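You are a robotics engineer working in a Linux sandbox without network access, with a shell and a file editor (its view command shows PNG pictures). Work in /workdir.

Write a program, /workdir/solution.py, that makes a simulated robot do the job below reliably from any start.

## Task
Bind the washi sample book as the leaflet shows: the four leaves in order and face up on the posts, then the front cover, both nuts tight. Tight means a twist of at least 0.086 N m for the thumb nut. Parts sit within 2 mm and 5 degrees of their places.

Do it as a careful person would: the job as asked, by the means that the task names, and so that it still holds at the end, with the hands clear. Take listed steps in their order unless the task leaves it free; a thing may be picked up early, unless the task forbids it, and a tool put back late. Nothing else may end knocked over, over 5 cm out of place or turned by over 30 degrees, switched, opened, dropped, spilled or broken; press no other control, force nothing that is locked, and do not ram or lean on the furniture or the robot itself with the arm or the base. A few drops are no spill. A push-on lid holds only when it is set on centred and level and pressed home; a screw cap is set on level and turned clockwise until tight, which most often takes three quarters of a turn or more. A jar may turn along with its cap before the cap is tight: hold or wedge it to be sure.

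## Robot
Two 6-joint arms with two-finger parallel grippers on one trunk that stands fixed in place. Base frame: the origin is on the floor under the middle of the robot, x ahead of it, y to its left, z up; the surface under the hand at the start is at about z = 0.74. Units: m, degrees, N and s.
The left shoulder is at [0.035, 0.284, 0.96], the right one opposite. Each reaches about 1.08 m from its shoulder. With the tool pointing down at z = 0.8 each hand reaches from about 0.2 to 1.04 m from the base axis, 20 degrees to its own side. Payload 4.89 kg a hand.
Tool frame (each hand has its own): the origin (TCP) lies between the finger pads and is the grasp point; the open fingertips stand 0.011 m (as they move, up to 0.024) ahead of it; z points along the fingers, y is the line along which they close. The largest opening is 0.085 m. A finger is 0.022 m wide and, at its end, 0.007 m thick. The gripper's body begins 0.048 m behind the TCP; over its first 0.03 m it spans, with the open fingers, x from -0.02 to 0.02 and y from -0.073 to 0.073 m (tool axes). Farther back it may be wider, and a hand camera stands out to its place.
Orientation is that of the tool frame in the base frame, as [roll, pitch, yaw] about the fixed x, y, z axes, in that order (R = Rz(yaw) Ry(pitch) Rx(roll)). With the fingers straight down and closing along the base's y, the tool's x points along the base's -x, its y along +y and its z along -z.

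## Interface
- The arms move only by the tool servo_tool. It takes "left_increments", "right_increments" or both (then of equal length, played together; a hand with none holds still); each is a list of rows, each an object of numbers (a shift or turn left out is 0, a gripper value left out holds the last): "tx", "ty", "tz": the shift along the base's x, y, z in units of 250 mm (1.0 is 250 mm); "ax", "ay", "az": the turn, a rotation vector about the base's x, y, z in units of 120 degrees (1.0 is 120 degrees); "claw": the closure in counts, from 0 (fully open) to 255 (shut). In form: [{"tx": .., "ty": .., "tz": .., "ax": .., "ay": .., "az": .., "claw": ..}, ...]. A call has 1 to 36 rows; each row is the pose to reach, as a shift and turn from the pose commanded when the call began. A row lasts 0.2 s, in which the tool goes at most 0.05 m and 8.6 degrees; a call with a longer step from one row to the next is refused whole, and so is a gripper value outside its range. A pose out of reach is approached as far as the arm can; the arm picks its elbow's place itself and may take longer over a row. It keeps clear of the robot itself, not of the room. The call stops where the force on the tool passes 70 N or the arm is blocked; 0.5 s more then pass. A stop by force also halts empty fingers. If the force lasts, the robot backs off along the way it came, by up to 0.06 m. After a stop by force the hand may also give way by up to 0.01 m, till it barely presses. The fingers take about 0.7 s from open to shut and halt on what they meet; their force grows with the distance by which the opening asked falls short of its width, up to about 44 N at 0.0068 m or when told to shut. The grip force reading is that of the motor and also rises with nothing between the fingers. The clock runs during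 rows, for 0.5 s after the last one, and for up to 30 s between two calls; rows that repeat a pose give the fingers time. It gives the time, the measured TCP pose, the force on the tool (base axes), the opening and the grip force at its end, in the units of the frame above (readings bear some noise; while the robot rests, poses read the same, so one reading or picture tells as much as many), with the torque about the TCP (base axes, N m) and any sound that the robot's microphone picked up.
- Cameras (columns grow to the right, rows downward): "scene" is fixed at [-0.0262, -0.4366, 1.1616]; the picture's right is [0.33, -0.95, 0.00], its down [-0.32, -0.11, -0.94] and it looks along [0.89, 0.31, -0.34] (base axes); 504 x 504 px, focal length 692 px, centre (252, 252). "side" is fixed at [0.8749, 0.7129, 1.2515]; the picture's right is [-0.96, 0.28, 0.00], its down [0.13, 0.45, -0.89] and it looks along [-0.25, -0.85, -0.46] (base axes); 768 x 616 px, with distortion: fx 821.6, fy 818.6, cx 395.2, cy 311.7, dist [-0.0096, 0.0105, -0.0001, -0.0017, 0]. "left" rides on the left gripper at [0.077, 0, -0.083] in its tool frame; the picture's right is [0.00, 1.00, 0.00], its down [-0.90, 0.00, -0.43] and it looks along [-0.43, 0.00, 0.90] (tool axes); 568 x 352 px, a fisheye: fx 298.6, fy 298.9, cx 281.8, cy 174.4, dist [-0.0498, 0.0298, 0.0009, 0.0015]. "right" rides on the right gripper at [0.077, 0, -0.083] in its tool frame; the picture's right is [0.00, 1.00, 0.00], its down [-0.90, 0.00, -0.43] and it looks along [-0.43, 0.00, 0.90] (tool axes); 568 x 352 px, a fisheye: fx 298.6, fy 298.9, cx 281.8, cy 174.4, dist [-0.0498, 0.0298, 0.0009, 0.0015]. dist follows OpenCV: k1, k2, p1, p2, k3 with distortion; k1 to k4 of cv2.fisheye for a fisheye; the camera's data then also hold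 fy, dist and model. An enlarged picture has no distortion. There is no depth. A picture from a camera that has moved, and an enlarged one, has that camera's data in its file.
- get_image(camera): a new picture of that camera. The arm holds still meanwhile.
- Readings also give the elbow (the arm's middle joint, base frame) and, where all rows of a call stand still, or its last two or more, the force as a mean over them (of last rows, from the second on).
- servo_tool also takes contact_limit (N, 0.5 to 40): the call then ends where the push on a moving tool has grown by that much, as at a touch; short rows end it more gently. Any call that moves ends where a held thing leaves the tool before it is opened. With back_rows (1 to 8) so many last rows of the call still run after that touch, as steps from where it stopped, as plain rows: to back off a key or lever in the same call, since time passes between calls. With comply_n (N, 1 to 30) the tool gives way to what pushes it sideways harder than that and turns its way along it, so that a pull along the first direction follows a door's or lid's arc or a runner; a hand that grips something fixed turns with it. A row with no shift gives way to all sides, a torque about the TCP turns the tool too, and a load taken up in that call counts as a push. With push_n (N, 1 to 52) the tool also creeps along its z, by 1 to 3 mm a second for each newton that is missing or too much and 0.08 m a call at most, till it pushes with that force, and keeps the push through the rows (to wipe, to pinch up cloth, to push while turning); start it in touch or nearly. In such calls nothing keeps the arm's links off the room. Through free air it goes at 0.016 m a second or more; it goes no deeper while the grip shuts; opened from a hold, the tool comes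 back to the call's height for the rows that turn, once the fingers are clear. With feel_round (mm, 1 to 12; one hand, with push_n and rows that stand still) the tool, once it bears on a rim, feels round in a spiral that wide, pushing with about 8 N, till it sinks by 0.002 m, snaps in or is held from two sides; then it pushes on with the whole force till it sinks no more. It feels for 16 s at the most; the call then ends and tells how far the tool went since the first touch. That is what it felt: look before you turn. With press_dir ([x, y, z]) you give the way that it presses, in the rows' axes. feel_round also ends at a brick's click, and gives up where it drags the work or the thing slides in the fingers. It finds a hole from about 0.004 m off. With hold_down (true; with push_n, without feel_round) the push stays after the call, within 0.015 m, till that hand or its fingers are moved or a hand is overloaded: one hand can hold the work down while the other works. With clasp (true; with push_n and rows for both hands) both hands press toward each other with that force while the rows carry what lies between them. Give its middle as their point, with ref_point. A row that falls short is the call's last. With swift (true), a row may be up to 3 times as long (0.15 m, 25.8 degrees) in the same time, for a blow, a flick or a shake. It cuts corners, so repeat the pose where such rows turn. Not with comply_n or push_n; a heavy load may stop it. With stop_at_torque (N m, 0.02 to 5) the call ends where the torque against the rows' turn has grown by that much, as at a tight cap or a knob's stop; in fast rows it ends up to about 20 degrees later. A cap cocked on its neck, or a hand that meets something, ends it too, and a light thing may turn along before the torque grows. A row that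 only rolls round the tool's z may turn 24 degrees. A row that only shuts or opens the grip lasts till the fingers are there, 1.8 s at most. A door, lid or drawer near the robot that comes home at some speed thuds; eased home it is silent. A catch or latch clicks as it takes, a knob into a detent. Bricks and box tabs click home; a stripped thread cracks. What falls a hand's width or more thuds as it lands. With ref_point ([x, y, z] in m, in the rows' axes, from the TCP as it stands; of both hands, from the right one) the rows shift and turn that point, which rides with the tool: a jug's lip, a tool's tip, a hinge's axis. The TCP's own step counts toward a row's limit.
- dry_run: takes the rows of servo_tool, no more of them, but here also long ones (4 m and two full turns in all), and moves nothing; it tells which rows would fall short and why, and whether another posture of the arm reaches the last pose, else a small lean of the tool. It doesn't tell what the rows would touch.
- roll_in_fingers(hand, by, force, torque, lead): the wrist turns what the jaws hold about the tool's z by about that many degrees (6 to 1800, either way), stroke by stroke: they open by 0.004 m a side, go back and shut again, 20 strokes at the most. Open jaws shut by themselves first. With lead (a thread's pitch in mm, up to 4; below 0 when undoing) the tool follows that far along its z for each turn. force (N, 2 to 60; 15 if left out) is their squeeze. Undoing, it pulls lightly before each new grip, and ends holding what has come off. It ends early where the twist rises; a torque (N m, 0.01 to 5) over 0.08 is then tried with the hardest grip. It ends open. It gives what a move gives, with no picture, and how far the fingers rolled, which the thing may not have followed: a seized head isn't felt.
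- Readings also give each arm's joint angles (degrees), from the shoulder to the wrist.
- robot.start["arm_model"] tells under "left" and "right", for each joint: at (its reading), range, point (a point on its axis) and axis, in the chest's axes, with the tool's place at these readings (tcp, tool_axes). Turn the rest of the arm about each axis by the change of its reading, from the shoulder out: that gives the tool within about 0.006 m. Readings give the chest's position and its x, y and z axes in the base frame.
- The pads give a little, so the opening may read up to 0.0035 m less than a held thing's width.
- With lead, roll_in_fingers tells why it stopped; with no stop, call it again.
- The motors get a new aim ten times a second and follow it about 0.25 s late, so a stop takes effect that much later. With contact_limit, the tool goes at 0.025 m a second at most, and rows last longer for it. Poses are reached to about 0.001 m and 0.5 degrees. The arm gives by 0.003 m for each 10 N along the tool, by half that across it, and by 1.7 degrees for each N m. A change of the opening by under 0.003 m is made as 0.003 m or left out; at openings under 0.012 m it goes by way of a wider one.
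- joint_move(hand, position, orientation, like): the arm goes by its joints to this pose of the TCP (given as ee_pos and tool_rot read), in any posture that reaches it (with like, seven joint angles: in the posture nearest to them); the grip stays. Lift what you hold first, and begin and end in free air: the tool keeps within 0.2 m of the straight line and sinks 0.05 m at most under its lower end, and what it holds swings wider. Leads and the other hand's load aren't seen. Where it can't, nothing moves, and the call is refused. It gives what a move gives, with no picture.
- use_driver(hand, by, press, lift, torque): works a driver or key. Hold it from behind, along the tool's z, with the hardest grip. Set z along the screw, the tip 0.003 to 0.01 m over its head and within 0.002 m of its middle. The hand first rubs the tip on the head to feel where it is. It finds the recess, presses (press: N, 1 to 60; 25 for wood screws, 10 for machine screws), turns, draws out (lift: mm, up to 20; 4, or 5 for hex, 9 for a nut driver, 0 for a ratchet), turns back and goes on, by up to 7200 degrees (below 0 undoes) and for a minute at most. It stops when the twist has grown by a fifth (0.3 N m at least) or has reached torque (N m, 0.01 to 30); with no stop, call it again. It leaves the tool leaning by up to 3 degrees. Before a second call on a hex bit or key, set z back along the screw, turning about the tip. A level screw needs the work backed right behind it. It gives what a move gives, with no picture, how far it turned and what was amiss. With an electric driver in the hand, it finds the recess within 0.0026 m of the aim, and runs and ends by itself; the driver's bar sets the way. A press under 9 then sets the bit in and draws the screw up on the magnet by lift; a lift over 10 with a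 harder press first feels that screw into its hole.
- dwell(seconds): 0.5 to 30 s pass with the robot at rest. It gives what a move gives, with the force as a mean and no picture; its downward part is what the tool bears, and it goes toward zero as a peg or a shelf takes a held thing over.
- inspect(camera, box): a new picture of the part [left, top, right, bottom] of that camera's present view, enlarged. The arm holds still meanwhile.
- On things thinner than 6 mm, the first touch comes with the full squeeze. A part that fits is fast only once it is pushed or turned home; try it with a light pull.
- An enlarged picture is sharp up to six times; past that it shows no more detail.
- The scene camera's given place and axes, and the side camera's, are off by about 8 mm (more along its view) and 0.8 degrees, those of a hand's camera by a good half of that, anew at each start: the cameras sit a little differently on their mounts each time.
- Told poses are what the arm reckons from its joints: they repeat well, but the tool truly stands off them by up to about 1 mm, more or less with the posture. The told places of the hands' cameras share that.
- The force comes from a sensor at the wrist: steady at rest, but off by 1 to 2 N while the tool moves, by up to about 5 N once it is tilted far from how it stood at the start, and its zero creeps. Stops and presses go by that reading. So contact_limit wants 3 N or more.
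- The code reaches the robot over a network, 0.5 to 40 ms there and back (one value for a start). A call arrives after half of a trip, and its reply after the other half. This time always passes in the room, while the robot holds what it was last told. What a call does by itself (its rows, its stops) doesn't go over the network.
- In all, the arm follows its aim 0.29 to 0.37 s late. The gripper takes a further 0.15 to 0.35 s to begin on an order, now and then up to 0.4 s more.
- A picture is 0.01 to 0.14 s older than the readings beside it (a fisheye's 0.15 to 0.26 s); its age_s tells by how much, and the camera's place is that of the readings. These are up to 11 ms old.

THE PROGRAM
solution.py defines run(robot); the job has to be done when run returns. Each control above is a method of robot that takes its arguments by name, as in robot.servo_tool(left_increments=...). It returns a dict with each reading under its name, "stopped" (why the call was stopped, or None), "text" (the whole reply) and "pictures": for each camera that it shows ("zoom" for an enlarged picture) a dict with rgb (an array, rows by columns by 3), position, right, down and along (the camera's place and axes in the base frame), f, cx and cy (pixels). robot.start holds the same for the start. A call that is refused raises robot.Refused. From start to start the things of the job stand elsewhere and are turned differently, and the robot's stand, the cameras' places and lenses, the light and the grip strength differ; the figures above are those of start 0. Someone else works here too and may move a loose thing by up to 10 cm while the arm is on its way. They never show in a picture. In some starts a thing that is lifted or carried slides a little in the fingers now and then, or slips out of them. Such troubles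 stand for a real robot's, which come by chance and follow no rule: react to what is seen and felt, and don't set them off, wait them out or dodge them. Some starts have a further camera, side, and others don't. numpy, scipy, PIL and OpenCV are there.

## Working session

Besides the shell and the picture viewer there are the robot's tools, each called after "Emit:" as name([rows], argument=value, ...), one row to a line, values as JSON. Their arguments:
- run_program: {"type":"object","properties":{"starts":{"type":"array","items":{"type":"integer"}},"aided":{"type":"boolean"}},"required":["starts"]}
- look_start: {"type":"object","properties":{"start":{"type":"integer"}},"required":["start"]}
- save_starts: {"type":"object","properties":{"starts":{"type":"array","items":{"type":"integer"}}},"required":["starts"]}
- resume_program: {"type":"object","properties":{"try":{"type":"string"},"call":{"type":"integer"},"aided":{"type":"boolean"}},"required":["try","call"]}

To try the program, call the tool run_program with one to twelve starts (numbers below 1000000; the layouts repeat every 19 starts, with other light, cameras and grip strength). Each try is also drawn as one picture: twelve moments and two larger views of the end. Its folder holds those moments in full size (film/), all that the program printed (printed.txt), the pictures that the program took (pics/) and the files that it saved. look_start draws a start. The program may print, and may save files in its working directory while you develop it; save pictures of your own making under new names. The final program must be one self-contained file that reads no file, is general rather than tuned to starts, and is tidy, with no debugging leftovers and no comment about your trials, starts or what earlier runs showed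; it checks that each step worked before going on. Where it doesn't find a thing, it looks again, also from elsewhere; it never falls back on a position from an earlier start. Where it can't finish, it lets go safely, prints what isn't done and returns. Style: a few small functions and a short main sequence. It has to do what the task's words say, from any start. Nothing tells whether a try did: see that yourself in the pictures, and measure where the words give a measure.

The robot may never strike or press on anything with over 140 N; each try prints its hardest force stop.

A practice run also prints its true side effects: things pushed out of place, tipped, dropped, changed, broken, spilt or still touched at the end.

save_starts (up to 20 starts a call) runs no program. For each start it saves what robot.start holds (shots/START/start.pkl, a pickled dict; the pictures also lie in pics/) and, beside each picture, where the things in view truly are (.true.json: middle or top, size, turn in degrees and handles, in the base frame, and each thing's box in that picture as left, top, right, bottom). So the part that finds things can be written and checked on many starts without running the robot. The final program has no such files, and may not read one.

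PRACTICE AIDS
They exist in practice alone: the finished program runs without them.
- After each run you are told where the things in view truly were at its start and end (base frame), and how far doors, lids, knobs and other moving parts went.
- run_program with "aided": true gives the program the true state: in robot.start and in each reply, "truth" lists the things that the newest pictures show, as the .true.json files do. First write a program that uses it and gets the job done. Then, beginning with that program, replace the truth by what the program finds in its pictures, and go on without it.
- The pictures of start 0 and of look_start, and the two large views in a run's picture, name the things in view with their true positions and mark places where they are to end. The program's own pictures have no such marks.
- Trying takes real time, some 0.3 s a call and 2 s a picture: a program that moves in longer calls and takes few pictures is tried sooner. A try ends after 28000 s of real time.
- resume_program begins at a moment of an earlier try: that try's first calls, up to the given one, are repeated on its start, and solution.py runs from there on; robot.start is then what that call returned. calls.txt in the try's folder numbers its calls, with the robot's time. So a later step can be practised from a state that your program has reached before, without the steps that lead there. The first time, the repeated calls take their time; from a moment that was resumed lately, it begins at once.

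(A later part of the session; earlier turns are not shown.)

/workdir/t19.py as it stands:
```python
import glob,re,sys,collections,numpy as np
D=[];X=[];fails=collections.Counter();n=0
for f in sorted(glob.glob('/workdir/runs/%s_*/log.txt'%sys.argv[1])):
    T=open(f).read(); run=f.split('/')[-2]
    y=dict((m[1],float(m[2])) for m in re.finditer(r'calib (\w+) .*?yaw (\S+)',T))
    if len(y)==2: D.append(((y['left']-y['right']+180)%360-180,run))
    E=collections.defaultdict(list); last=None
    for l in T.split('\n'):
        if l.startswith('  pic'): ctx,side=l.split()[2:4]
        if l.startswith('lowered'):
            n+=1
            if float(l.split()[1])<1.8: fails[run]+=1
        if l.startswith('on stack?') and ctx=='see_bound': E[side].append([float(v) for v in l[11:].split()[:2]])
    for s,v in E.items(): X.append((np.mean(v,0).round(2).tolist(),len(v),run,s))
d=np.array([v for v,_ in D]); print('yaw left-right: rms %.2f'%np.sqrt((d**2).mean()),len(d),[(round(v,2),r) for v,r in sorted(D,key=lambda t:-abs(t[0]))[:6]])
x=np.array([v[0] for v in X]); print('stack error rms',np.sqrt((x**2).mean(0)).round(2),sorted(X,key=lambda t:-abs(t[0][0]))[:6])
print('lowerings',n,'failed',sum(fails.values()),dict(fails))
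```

Emit:
run_program(starts=[61,62,63,64,65,66,67,68,69,70,71,72])

```text
start 61: the program ran to its end; ended at 942 s after 456 calls; force stops 0; side effects: none; picture: runs/041_start61/film.png
truly, at the start (base frame, m): back cover middle [0.738, 0.021, 0.758], turned -4.0 degrees; blue sample leaf middle [0.889, 0.151, 0.763], turned -133.0 degrees; green sample leaf middle [0.646, -0.214, 0.763], turned -138.0 degrees; yellow sample leaf middle [0.953, 0.088, 0.763], turned -137.0 degrees; pink sample leaf middle [0.825, 0.214, 0.763], turned -132.0 degrees; front cover middle [0.585, -0.153, 0.763], turned -133.0 degrees; thumb nut middle [0.559, -0.032, 0.753], turned 105.0 degrees; thumb nut middle [0.507, -0.104, 0.753], turned -135.0 degrees; short leaf rest middle [0.617, -0.185, 0.755], turned -135.0 degrees; sample book leaflet middle [0.948, -0.227, 0.873], turned -138.0 degrees; black work mat middle [0.712, 0.024, 0.744], turned -135.0 degrees; long leaf rest middle [0.892, 0.148, 0.755], turned -135.0 degrees
truly, at the end (base frame, m): back cover middle [0.744, 0.025, 0.758], turned 1.0 degrees; blue sample leaf middle [0.745, 0.025, 0.752], turned 0.0 degrees; green sample leaf middle [0.745, 0.025, 0.754], turned 1.0 degrees; yellow sample leaf middle [0.744, 0.026, 0.756], turned 1.0 degrees; pink sample leaf middle [0.744, 0.025, 0.758], turned 1.0 degrees; front cover middle [0.745, 0.03, 0.76], turned 1.0 degrees; thumb nut middle [0.789, 0.046, 0.767], turned -135.0 degrees; thumb nut middle [0.699, 0.045, 0.767], turned -9.0 degrees; short leaf rest middle [0.617, -0.185, 0.755], turned -135.0 degrees
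The book is bound and both nuts are tight.

start 62: the program ran to its end; ended at 719 s after 360 calls; force stops 0; side effects: none; picture: runs/041_start62/film.png
truly, at the start (base frame, m): back cover middle [0.683, 0.024, 0.758], turned -135.0 degrees; blue sample leaf middle [0.849, 0.162, 0.763], turned -133.0 degrees; green sample leaf middle [0.605, -0.202, 0.763], turned -138.0 degrees; yellow sample leaf middle [0.913, 0.098, 0.763], turned -137.0 degrees; pink sample leaf middle [0.785, 0.225, 0.763], turned -132.0 degrees; front cover middle [0.544, -0.142, 0.763], turned -133.0 degrees; thumb nut middle [0.513, -0.02, 0.753], turned 43.0 degrees; thumb nut middle [0.467, -0.092, 0.753], turned -135.0 degrees; sample book leaflet middle [0.85, -0.244, 0.873], turned -136.0 degrees; short leaf rest middle [0.576, -0.173, 0.755], turned -135.0 degrees; black work mat middle [0.672, 0.035, 0.744], turned -135.0 degrees; long leaf rest middle [0.852, 0.159, 0.755], turned -135.0 degrees
truly, at the end (base frame, m): back cover middle [0.692, 0.017, 0.758], turned -134.0 degrees; blue sample leaf middle [0.692, 0.016, 0.752], turned -133.0 degrees; green sample leaf middle [0.692, 0.017, 0.754], turned -134.0 degrees; yellow sample leaf middle [0.692, 0.017, 0.756], turned -133.0 degrees; pink sample leaf middle [0.692, 0.017, 0.758], turned -134.0 degrees; front cover middle [0.694, 0.014, 0.76], turned -133.0 degrees; thumb nut middle [0.737, 0.036, 0.767], turned 32.0 degrees; thumb nut middle [0.675, -0.03, 0.767], turned -30.0 degrees; short leaf rest middle [0.577, -0.173, 0.755], turned -135.0 degrees
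The book is bound and both nuts are tight.

start 63: the program ran to its end; ended at 769 s after 390 calls; force stops 0; side effects: none; picture: runs/041_start63/film.png
truly, at the start (base frame, m): back cover middle [0.661, -0.075, 0.758], turned -154.0 degrees; blue sample leaf middle [0.814, 0.056, 0.763], turned -133.0 degrees; green sample leaf middle [0.57, -0.308, 0.763], turned -138.0 degrees; yellow sample leaf middle [0.878, -0.008, 0.763], turned -137.0 degrees; pink sample leaf middle [0.75, 0.119, 0.763], turned -132.0 degrees; front cover middle [0.509, -0.248, 0.763], turned -133.0 degrees; thumb nut middle [0.46, -0.154, 0.753], turned -83.0 degrees; thumb nut middle [0.431, -0.198, 0.753], turned -135.0 degrees; short leaf rest middle [0.541, -0.279, 0.755], turned -135.0 degrees; sample book leaflet middle [0.836, -0.287, 0.873], turned -135.0 degrees; till plug middle [0.841, -0.813, 0.926], turned 45.0 degrees; black work mat middle [0.636, -0.071, 0.744], turned -135.0 degrees; outlet box middle [0.841, -0.813, 0.912], turned 45.0 degrees
truly, at the end (base frame, m): back cover middle [0.666, -0.076, 0.758], turned -147.0 degrees; blue sample leaf middle [0.667, -0.076, 0.752], turned -147.0 degrees; green sample leaf middle [0.667, -0.076, 0.754], turned -147.0 degrees; yellow sample leaf middle [0.667, -0.075, 0.756], turned -147.0 degrees; pink sample leaf middle [0.667, -0.075, 0.758], turned -147.0 degrees; front cover middle [0.669, -0.079, 0.76], turned -147.0 degrees; thumb nut middle [0.715, -0.068, 0.767], turned -160.0 degrees; thumb nut middle [0.639, -0.117, 0.767], turned 149.0 degrees; short leaf rest middle [0.538, -0.282, 0.755], turned -135.0 degrees
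The book is bound and both nuts are tight.

start 64: the program ran to its end; ended at 676 s after 353 calls; force stops 0; side effects: none; picture: runs/041_start64/film.png
truly, at the start (base frame, m): back cover middle [0.711, 0.125, 0.758], turned 145.0 degrees; blue sample leaf middle [0.849, 0.232, 0.763], turned -133.0 degrees; green sample leaf middle [0.605, -0.132, 0.763], turned -138.0 degrees; yellow sample leaf middle [0.913, 0.169, 0.763], turned -137.0 degrees; pink sample leaf middle [0.786, 0.296, 0.763], turned -132.0 degrees; front cover middle [0.544, -0.071, 0.763], turned -133.0 degrees; thumb nut middle [0.513, 0.025, 0.753], turned -135.0 degrees; thumb nut middle [0.45, -0.028, 0.753], turned 45.0 degrees; sample book leaflet middle [0.829, -0.174, 0.873], turned -139.0 degrees; short leaf rest middle [0.576, -0.103, 0.755], turned -135.0 degrees; black work mat middle [0.672, 0.106, 0.744], turned -135.0 degrees; long leaf rest middle [0.852, 0.23, 0.755], turned -135.0 degrees
truly, at the end (base frame, m): back cover middle [0.721, 0.122, 0.758], turned 148.0 degrees; blue sample leaf middle [0.72, 0.122, 0.752], turned 148.0 degrees; green sample leaf middle [0.721, 0.122, 0.754], turned 149.0 degrees; yellow sample leaf middle [0.721, 0.122, 0.756], turned 149.0 degrees; pink sample leaf middle [0.721, 0.122, 0.758], turned 149.0 degrees; front cover middle [0.719, 0.119, 0.76], turned 149.0 degrees; thumb nut middle [0.672, 0.129, 0.767], turned -63.0 degrees; thumb nut middle [0.748, 0.081, 0.767], turned 134.0 degrees; short leaf rest middle [0.577, -0.103, 0.755], turned -135.0 degrees
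The book is bound and both nuts are tight.

start 65: the program ran to its end; ended at 671 s after 349 calls; force stops 0; side effects: none; picture: runs/041_start65/film.png
truly, at the start (base frame, m): back cover middle [0.672, 0.024, 0.758], turned -134.0 degrees; blue sample leaf middle [0.836, 0.165, 0.763], turned -132.0 degrees; green sample leaf middle [0.598, -0.203, 0.763], turned -137.0 degrees; yellow sample leaf middle [0.9, 0.102, 0.763], turned -136.0 degrees; pink sample leaf middle [0.771, 0.227, 0.763], turned -131.0 degrees; front cover middle [0.536, -0.144, 0.763], turned -132.0 degrees; thumb nut middle [0.484, -0.041, 0.753], turned 134.0 degrees; thumb nut middle [0.461, -0.076, 0.753], turned 98.0 degrees; long leaf rest middle [0.839, 0.162, 0.755], turned -134.0 degrees; short leaf rest middle [0.569, -0.175, 0.755], turned -134.0 degrees; black work mat middle [0.66, 0.035, 0.744], turned -134.0 degrees; sample book leaflet middle [0.894, -0.165, 0.873], turned -133.0 degrees
truly, at the end (base frame, m): back cover middle [0.688, 0.025, 0.758], turned -134.0 degrees; blue sample leaf middle [0.688, 0.026, 0.752], turned -135.0 degrees; green sample leaf middle [0.688, 0.026, 0.754], turned -134.0 degrees; yellow sample leaf middle [0.688, 0.026, 0.756], turned -135.0 degrees; pink sample leaf middle [0.688, 0.026, 0.758], turned -134.0 degrees; front cover middle [0.691, 0.023, 0.76], turned -134.0 degrees; thumb nut middle [0.733, 0.044, 0.767], turned 118.0 degrees; thumb nut middle [0.67, -0.021, 0.767], turned 23.0 degrees; short leaf rest middle [0.569, -0.175, 0.755], turned -134.0 degrees
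The book is bound and both nuts are tight.

start 66: the program ran to its end; ended at 738 s after 371 calls; force stops 0; side effects: none; picture: runs/041_start66/film.png
truly, at the start (base frame, m): back cover middle [0.639, -0.011, 0.758], turned -134.0 degrees; blue sample leaf middle [0.803, 0.129, 0.763], turned -132.0 degrees; green sample leaf middle [0.565, -0.239, 0.763], turned -137.0 degrees; yellow sample leaf middle [0.868, 0.067, 0.763], turned -136.0 degrees; pink sample leaf middle [0.738, 0.192, 0.763], turned -131.0 degrees; front cover middle [0.503, -0.179, 0.763], turned -132.0 degrees; thumb nut middle [0.47, -0.084, 0.753], turned -134.0 degrees; thumb nut middle [0.425, -0.131, 0.753], turned -134.0 degrees; short leaf rest middle [0.536, -0.211, 0.755], turned -134.0 degrees; long leaf rest middle [0.806, 0.127, 0.755], turned -134.0 degrees; black work mat middle [0.628, 0.0, 0.744], turned -134.0 degrees; sample book leaflet middle [0.9, -0.188, 0.873], turned -129.0 degrees
truly, at the end (base frame, m): back cover middle [0.649, -0.007, 0.758], turned -133.0 degrees; blue sample leaf middle [0.649, -0.007, 0.752], turned -132.0 degrees; green sample leaf middle [0.649, -0.008, 0.754], turned -133.0 degrees; yellow sample leaf middle [0.649, -0.007, 0.756], turned -132.0 degrees; pink sample leaf middle [0.648, -0.007, 0.758], turned -133.0 degrees; front cover middle [0.651, -0.01, 0.76], turned -133.0 degrees; thumb nut middle [0.694, 0.012, 0.767], turned 157.0 degrees; thumb nut middle [0.633, -0.054, 0.767], turned 152.0 degrees; short leaf rest middle [0.537, -0.21, 0.755], turned -134.0 degrees
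The book is bound and both nuts are tight.

start 67: the program ran to its end; ended at 731 s after 349 calls; force stops 0; side effects: none; picture: runs/041_start67/film.png
truly, at the start (base frame, m): back cover middle [0.678, 0.005, 0.758], turned 7.0 degrees; blue sample leaf middle [0.819, 0.149, 0.763], turned -133.0 degrees; green sample leaf middle [0.578, -0.217, 0.763], turned -138.0 degrees; yellow sample leaf middle [0.884, 0.086, 0.763], turned -137.0 degrees; pink sample leaf middle [0.755, 0.212, 0.763], turned -132.0 degrees; front cover middle [0.517, -0.157, 0.763], turned -133.0 degrees; thumb nut middle [0.484, -0.061, 0.753], turned -135.0 degrees; thumb nut middle [0.439, -0.108, 0.753], turned -135.0 degrees; sample book leaflet middle [0.761, -0.279, 0.873], turned -136.0 degrees; black work mat middle [0.643, 0.021, 0.744], turned -135.0 degrees; short leaf rest middle [0.549, -0.188, 0.755], turned -135.0 degrees; long leaf rest middle [0.822, 0.146, 0.755], turned -135.0 degrees
truly, at the end (base frame, m): back cover middle [0.691, 0.001, 0.758], turned 5.0 degrees; blue sample leaf middle [0.691, 0.002, 0.752], turned 4.0 degrees; green sample leaf middle [0.691, 0.001, 0.754], turned 4.0 degrees; yellow sample leaf middle [0.691, 0.001, 0.756], turned 4.0 degrees; pink sample leaf middle [0.691, 0.001, 0.758], turned 4.0 degrees; front cover middle [0.691, 0.005, 0.76], turned 4.0 degrees; thumb nut middle [0.645, 0.017, 0.767], turned 110.0 degrees; thumb nut middle [0.734, 0.024, 0.767], turned 174.0 degrees; short leaf rest middle [0.549, -0.188, 0.755], turned -135.0 degrees; sample book leaflet middle [0.761, -0.279, 0.873], turned -136.0 degrees
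The book is bound and both nuts are tight.

start 68: the program ran to its end; ended at 809 s after 416 calls; force stops 0; side effects: none; picture: runs/041_start68/film.png
truly, at the start (base frame, m): back cover middle [0.649, -0.058, 0.758], turned 138.0 degrees; blue sample leaf middle [0.786, 0.036, 0.763], turned -134.0 degrees; green sample leaf middle [0.537, -0.324, 0.763], turned -139.0 degrees; yellow sample leaf middle [0.849, -0.028, 0.763], turned -138.0 degrees; pink sample leaf middle [0.723, 0.101, 0.763], turned -133.0 degrees; front cover middle [0.477, -0.263, 0.763], turned -134.0 degrees; thumb nut middle [0.447, -0.167, 0.753], turned -136.0 degrees; thumb nut middle [0.422, -0.202, 0.753], turned 35.0 degrees; short leaf rest middle [0.509, -0.295, 0.755], turned -136.0 degrees; long leaf rest middle [0.789, 0.034, 0.755], turned -136.0 degrees; black work mat middle [0.607, -0.088, 0.744], turned -136.0 degrees; sample book leaflet middle [0.903, -0.264, 0.873], turned -144.0 degrees
truly, at the end (base frame, m): back cover middle [0.663, -0.054, 0.758], turned 141.0 degrees; blue sample leaf middle [0.664, -0.054, 0.752], turned 141.0 degrees; green sample leaf middle [0.664, -0.054, 0.754], turned 141.0 degrees; yellow sample leaf middle [0.664, -0.054, 0.756], turned 141.0 degrees; pink sample leaf middle [0.664, -0.054, 0.758], turned 141.0 degrees; front cover middle [0.662, -0.057, 0.76], turned 140.0 degrees; thumb nut middle [0.685, -0.098, 0.767], turned -98.0 degrees; thumb nut middle [0.616, -0.041, 0.767], turned 104.0 degrees; short leaf rest middle [0.509, -0.295, 0.755], turned -136.0 degrees
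The book is bound and both nuts are tight.

start 69: the program ran to its end; ended at 729 s after 357 calls; force stops 0; side effects: none; picture: runs/041_start69/film.png
truly, at the start (base frame, m): back cover middle [0.718, -0.082, 0.758], turned -135.0 degrees; blue sample leaf middle [0.884, 0.056, 0.763], turned -133.0 degrees; green sample leaf middle [0.641, -0.308, 0.763], turned -138.0 degrees; yellow sample leaf middle [0.948, -0.008, 0.763], turned -137.0 degrees; pink sample leaf middle [0.821, 0.119, 0.763], turned -132.0 degrees; front cover middle [0.58, -0.247, 0.763], turned -133.0 degrees; thumb nut middle [0.561, -0.139, 0.753], turned 68.0 degrees; thumb nut middle [0.537, -0.187, 0.753], turned 17.0 degrees; short leaf rest middle [0.612, -0.279, 0.755], turned -135.0 degrees; black work mat middle [0.707, -0.071, 0.744], turned -135.0 degrees; sample book leaflet middle [0.892, -0.319, 0.873], turned -131.0 degrees
truly, at the end (base frame, m): back cover middle [0.731, -0.084, 0.758], turned -135.0 degrees; blue sample leaf middle [0.731, -0.083, 0.752], turned -135.0 degrees; green sample leaf middle [0.73, -0.084, 0.754], turned -135.0 degrees; yellow sample leaf middle [0.731, -0.084, 0.756], turned -135.0 degrees; pink sample leaf middle [0.73, -0.084, 0.758], turned -136.0 degrees; front cover middle [0.733, -0.086, 0.76], turned -136.0 degrees; thumb nut middle [0.776, -0.066, 0.767], turned 5.0 degrees; thumb nut middle [0.713, -0.13, 0.767], turned -41.0 degrees; short leaf rest middle [0.612, -0.279, 0.755], turned -135.0 degrees
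The book is bound and both nuts are tight.

start 70: the program ran to its end; ended at 698 s after 359 calls; force stops 0; side effects: none; picture: runs/041_start70/film.png
truly, at the start (base frame, m): back cover middle [0.64, -0.053, 0.758], turned 165.0 degrees; blue sample leaf middle [0.813, 0.068, 0.763], turned -132.0 degrees; green sample leaf middle [0.574, -0.299, 0.763], turned -137.0 degrees; yellow sample leaf middle [0.878, 0.006, 0.763], turned -136.0 degrees; pink sample leaf middle [0.748, 0.131, 0.763], turned -131.0 degrees; front cover middle [0.512, -0.239, 0.763], turned -132.0 degrees; thumb nut middle [0.479, -0.12, 0.753], turned 4.0 degrees; thumb nut middle [0.434, -0.191, 0.753], turned -134.0 degrees; sample book leaflet middle [0.83, -0.315, 0.873], turned -140.0 degrees; short leaf rest middle [0.545, -0.271, 0.755], turned -134.0 degrees; black work mat middle [0.637, -0.061, 0.744], turned -134.0 degrees; long leaf rest middle [0.816, 0.065, 0.755], turned -134.0 degrees
truly, at the end (base frame, m): back cover middle [0.652, -0.052, 0.758], turned 165.0 degrees; blue sample leaf middle [0.652, -0.052, 0.752], turned 164.0 degrees; green sample leaf middle [0.652, -0.052, 0.754], turned 165.0 degrees; yellow sample leaf middle [0.653, -0.052, 0.756], turned 164.0 degrees; pink sample leaf middle [0.653, -0.051, 0.758], turned 164.0 degrees; front cover middle [0.651, -0.055, 0.76], turned 164.0 degrees; thumb nut middle [0.69, -0.083, 0.767], turned 62.0 degrees; thumb nut middle [0.603, -0.059, 0.767], turned -71.0 degrees; short leaf rest middle [0.545, -0.27, 0.755], turned -134.0 degrees
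The book is bound and both nuts are tight.

start 71: the program ran to its end; ended at 672 s after 336 calls; force stops 0; side effects: none; picture: runs/041_start71/film.png
truly, at the start (base frame, m): back cover middle [0.723, 0.067, 0.758], turned -8.0 degrees; blue sample leaf middle [0.885, 0.197, 0.763], turned -133.0 degrees; green sample leaf middle [0.641, -0.167, 0.763], turned -138.0 degrees; yellow sample leaf middle [0.948, 0.134, 0.763], turned -137.0 degrees; pink sample leaf middle [0.821, 0.261, 0.763], turned -132.0 degrees; front cover middle [0.58, -0.106, 0.763], turned -133.0 degrees; thumb nut middle [0.564, -0.008, 0.753], turned 49.0 degrees; thumb nut middle [0.522, -0.035, 0.753], turned -150.0 degrees; short leaf rest middle [0.612, -0.138, 0.755], turned -135.0 degrees; sample book leaflet middle [0.952, -0.148, 0.873], turned -123.0 degrees; black work mat middle [0.707, 0.071, 0.744], turned -135.0 degrees
truly, at the end (base frame, m): back cover middle [0.735, 0.065, 0.758], turned -5.0 degrees; blue sample leaf middle [0.735, 0.066, 0.752], turned -5.0 degrees; green sample leaf middle [0.735, 0.066, 0.754], turned -5.0 degrees; yellow sample leaf middle [0.735, 0.066, 0.756], turned -5.0 degrees; pink sample leaf middle [0.735, 0.065, 0.758], turned -5.0 degrees; front cover middle [0.735, 0.069, 0.76], turned -5.0 degrees; thumb nut middle [0.781, 0.081, 0.767], turned 160.0 degrees; thumb nut middle [0.692, 0.089, 0.767], turned -33.0 degrees; short leaf rest middle [0.612, -0.138, 0.755], turned -135.0 degrees
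The book is bound and both nuts are tight.

start 72: the program ran to its end; ended at 737 s after 376 calls; force stops 0; side effects: none; picture: runs/041_start72/film.png
truly, at the start (base frame, m): back cover middle [0.655, 0.007, 0.758], turned -135.0 degrees; blue sample leaf middle [0.82, 0.145, 0.763], turned -133.0 degrees; green sample leaf middle [0.578, -0.219, 0.763], turned -138.0 degrees; yellow sample leaf middle [0.884, 0.082, 0.763], turned -137.0 degrees; pink sample leaf middle [0.756, 0.209, 0.763], turned -132.0 degrees; front cover middle [0.517, -0.159, 0.763], turned -133.0 degrees; thumb nut middle [0.484, -0.064, 0.753], turned -135.0 degrees; thumb nut middle [0.46, -0.111, 0.753], turned -136.0 degrees; long leaf rest middle [0.823, 0.143, 0.755], turned -135.0 degrees; short leaf rest middle [0.549, -0.191, 0.755], turned -135.0 degrees; black work mat middle [0.643, 0.018, 0.744], turned -135.0 degrees
truly, at the end (base frame, m): back cover middle [0.679, 0.001, 0.758], turned -138.0 degrees; blue sample leaf middle [0.68, 0.002, 0.752], turned -138.0 degrees; green sample leaf middle [0.68, 0.002, 0.754], turned -138.0 degrees; yellow sample leaf middle [0.68, 0.001, 0.756], turned -138.0 degrees; pink sample leaf middle [0.68, 0.001, 0.758], turned -137.0 degrees; front cover middle [0.682, -0.002, 0.76], turned -138.0 degrees; thumb nut middle [0.659, -0.044, 0.767], turned 148.0 degrees; thumb nut middle [0.726, 0.017, 0.767], turned -153.0 degrees; short leaf rest middle [0.549, -0.191, 0.755], turned -135.0 degrees
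The book is bound and both nuts are tight.
```

```bash
cd /workdir; python3 t19.py 041 | cut -c1-200; ./st.sh $(cd runs; ls -d 041_*) | cut -c1-600; cat fl.py | head -30; python3 fl.py $(cd runs; ls -d 041_*)
```

```text
yaw left-right: rms 0.18 12 [(-0.34, '041_start70'), (0.25, '041_start63'), (-0.24, '041_start67'), (-0.22, '041_start66'), (-0.21, '041_start69'), (0.17, '041_start64')]
stack error rms [0.3  0.24] [([0.55, 0.15], 2, '041_start66', 'right'), ([0.55, 0.3], 2, '041_start68', 'left'), ([0.53, -0.0], 3, '041_start68', 'right'), ([-0.4, 0.2], 1, '041_start65', 'right'), ([
lowerings 65 failed 3 {'041_start61': 2, '041_start72': 1}
== 041_start61
call(0.23) calr(0.31) low13.0 low11.5 SLIP@159.1 R | yellow l0/-18@39 R low0.9 low11.5 low7.9 SLIP@320.1 R | front r0/18@52 MISS PUSH[0.25.0.]0.2 R | front r180/-18@52 MISS PUSH[0.25.0.]11.0 PUSH[-70.0.0.]0.3 R | front r180/-18@52 low1.2 low10.0 | nut h(-0.4,0.2,18.2,1) sunk2.01 ....... 53T 42T 11T seat0.26 R | nut h(0.6,0.2,19.7,0) sunk1.73 ....... 35T 16T 18T seat0.26 R
== 041_start62
call(0.46) calr(0.18) low14.0 low12.4 low10.8 low8.5 low7.6 | nut h(0.1,0.1,16.8,0) sunk1.65 ....... 46T 16T 2T seat1.13 R | nut h(0.2,0.1,17.3,0) sunk1.65 ....... 64T 13T 11T seat0.19 R
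== 041_start63
call(0.28) calr(0.41) low13.9 slide(2,-0,1deg) low12.3 SLIP@147.8 R | yellow r0/0@39 low10.7 SLIP@217.3 low7.5 R | pink r0/-18@0 slide(0,2,-0deg) low10.6 low8.4 | nut h(0.4,0.1,17.6,0) sunk0.60 h(0.8,0.1,17.5,0) sunk1.42 ....... 39T 20T 21T seat0.40 R | nut h(0.2,0.1,17.5,0) sunk1.93 ....... 52T 20T 8T seat0.35 R
== 041_start64
call(0.31) calr(0.52) low13.7 slide(-0,3,3deg) low12.5 low10.5 low7.5 low2.0 | nut h(1.2,-0.0,17.3,1) sunk1.99 ....... 29T 22T 24T seat0.09 R | nut h(-0.4,-0.0,17.7,1) sunk2.02 ....... 42T 26T 43T seat0.10 R
== 041_start65
call(0.22) calr(0.25) low13.8 low12.4 low9.2 low9.0 low7.5 | nut h(0.4,-0.1,18.6,0) sunk1.66 ....... 45T 29T 3T seat0.89 R | nut h(1.5,-0.2,17.1,0) sunk1.49 ....... 66T 19T 2T seat0.42 R
== 041_start66
call(0.25) calr(0.22) low13.3 low1.8 low13.1 low8.2 low8.0 low7.6 | nut h(0.8,0.2,17.9,0) sunk1.85 ....... 48T 19T 8T seat0.31 R | nut h(0.0,0.2,17.6,0) sunk1.79 ....... 60T 10T 8T seat0.36 R
== 041_start67
call(0.23) calr(0.25) low14.6 low12.3 slide(0,1,2deg) low9.3 low8.4 low7.3 | nut h(0.8,0.1,17.2,0) sunk1.74 ....... 34T 22T 28T seat0.51 R | nut h(0.3,-0.1,16.8,0) sunk1.61 ....... 52T 36T 7T seat0.90 R
== 041_start68
call(0.25) calr(0.27) low14.1 low12.3 low10.2 low8.4 low7.3 | nut h(0.9,-0.1,17.3,0) sunk1.61 ....... 31T 13T 2T seat0.22 R | nut SLIP@516.8 R | nut SLIP@552.6 R | nut h(0.4,-0.1,17.4,0) sunk1.52 ....... 48T 9T 4T seat0.39 R
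== 041_start69
call(0.41) calr(0.16) low14.5 low13.2 SLIP@157.2 R | yellow r180/18@13 low13.2 low7.4 low7.7 | nut h(0.3,0.0,17.2,0) sunk1.75 ....... 42T 35T 5T seat0.82 R | nut h(0.1,0.0,17.1,0) sunk1.77 ....... 64T 14T 15T seat0.98 R
== 041_start70
call(0.49) calr(0.34) low14.3 low10.9 low10.1 low8.4 low8.4 | nut h(1.0,-0.1,17.4,0) sunk1.61 ....... 46T 35T 7T seat0.47 R | nut h(0.1,-0.1,17.2,0) sunk1.82 ....... 38T 19T 24T seat0.34 R
== 041_start71
call(0.31) calr(0.38) low13.9 low11.4 low10.0 low7.0 low6.7 | nut h(0.0,0.0,17.2,0) sunk2.01 ....... 52T 39T 10T seat0.57 R | nut h(0.5,-0.0,17.2,0) sunk2.01 ....... 37T 21T 26T seat0.55 R
== 041_start72
call(0.3) calr(0.45) low14.4 SLIP@126.3 low11.0 R low1.2 low10.0 SLIP@197.9 R | pink l0/18@0 low11.1 low7.0 | nut h(0.1,0.1,17.3,0) sunk1.42 ....... 45T 22T 7T seat1.04 R | nut h(2.7,-0.2,17.1,0) sunk1.95 ....... 58T 13T 13T seat0.60 R
import cv2,numpy as np,glob,sys
ims=[]
for d in sys.argv[1:]:
    fs=sorted(glob.glob(f'/workdir/runs/{d}/film/*.png'))
    a,b=cv2.imread(fs[0]),cv2.imread([f for f in fs if cv2.imread(f).shape==cv2.imread(fs[0]).shape][-1])
    i=cv2.resize(cv2.addWeighted(a,.5,b,.5,0),(480,480),interpolation=cv2.INTER_AREA)
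    cv2.putText(i,d,(5,20),0,0.6,(0,255,255),2); ims.append(i)
while len(ims)%4: ims.append(ims[0]*0)
cv2.imwrite('/workdir/v/m.png',np.vstack([np.hstack(ims[k:k+4]) for k in range(0,len(ims),4)]))
```

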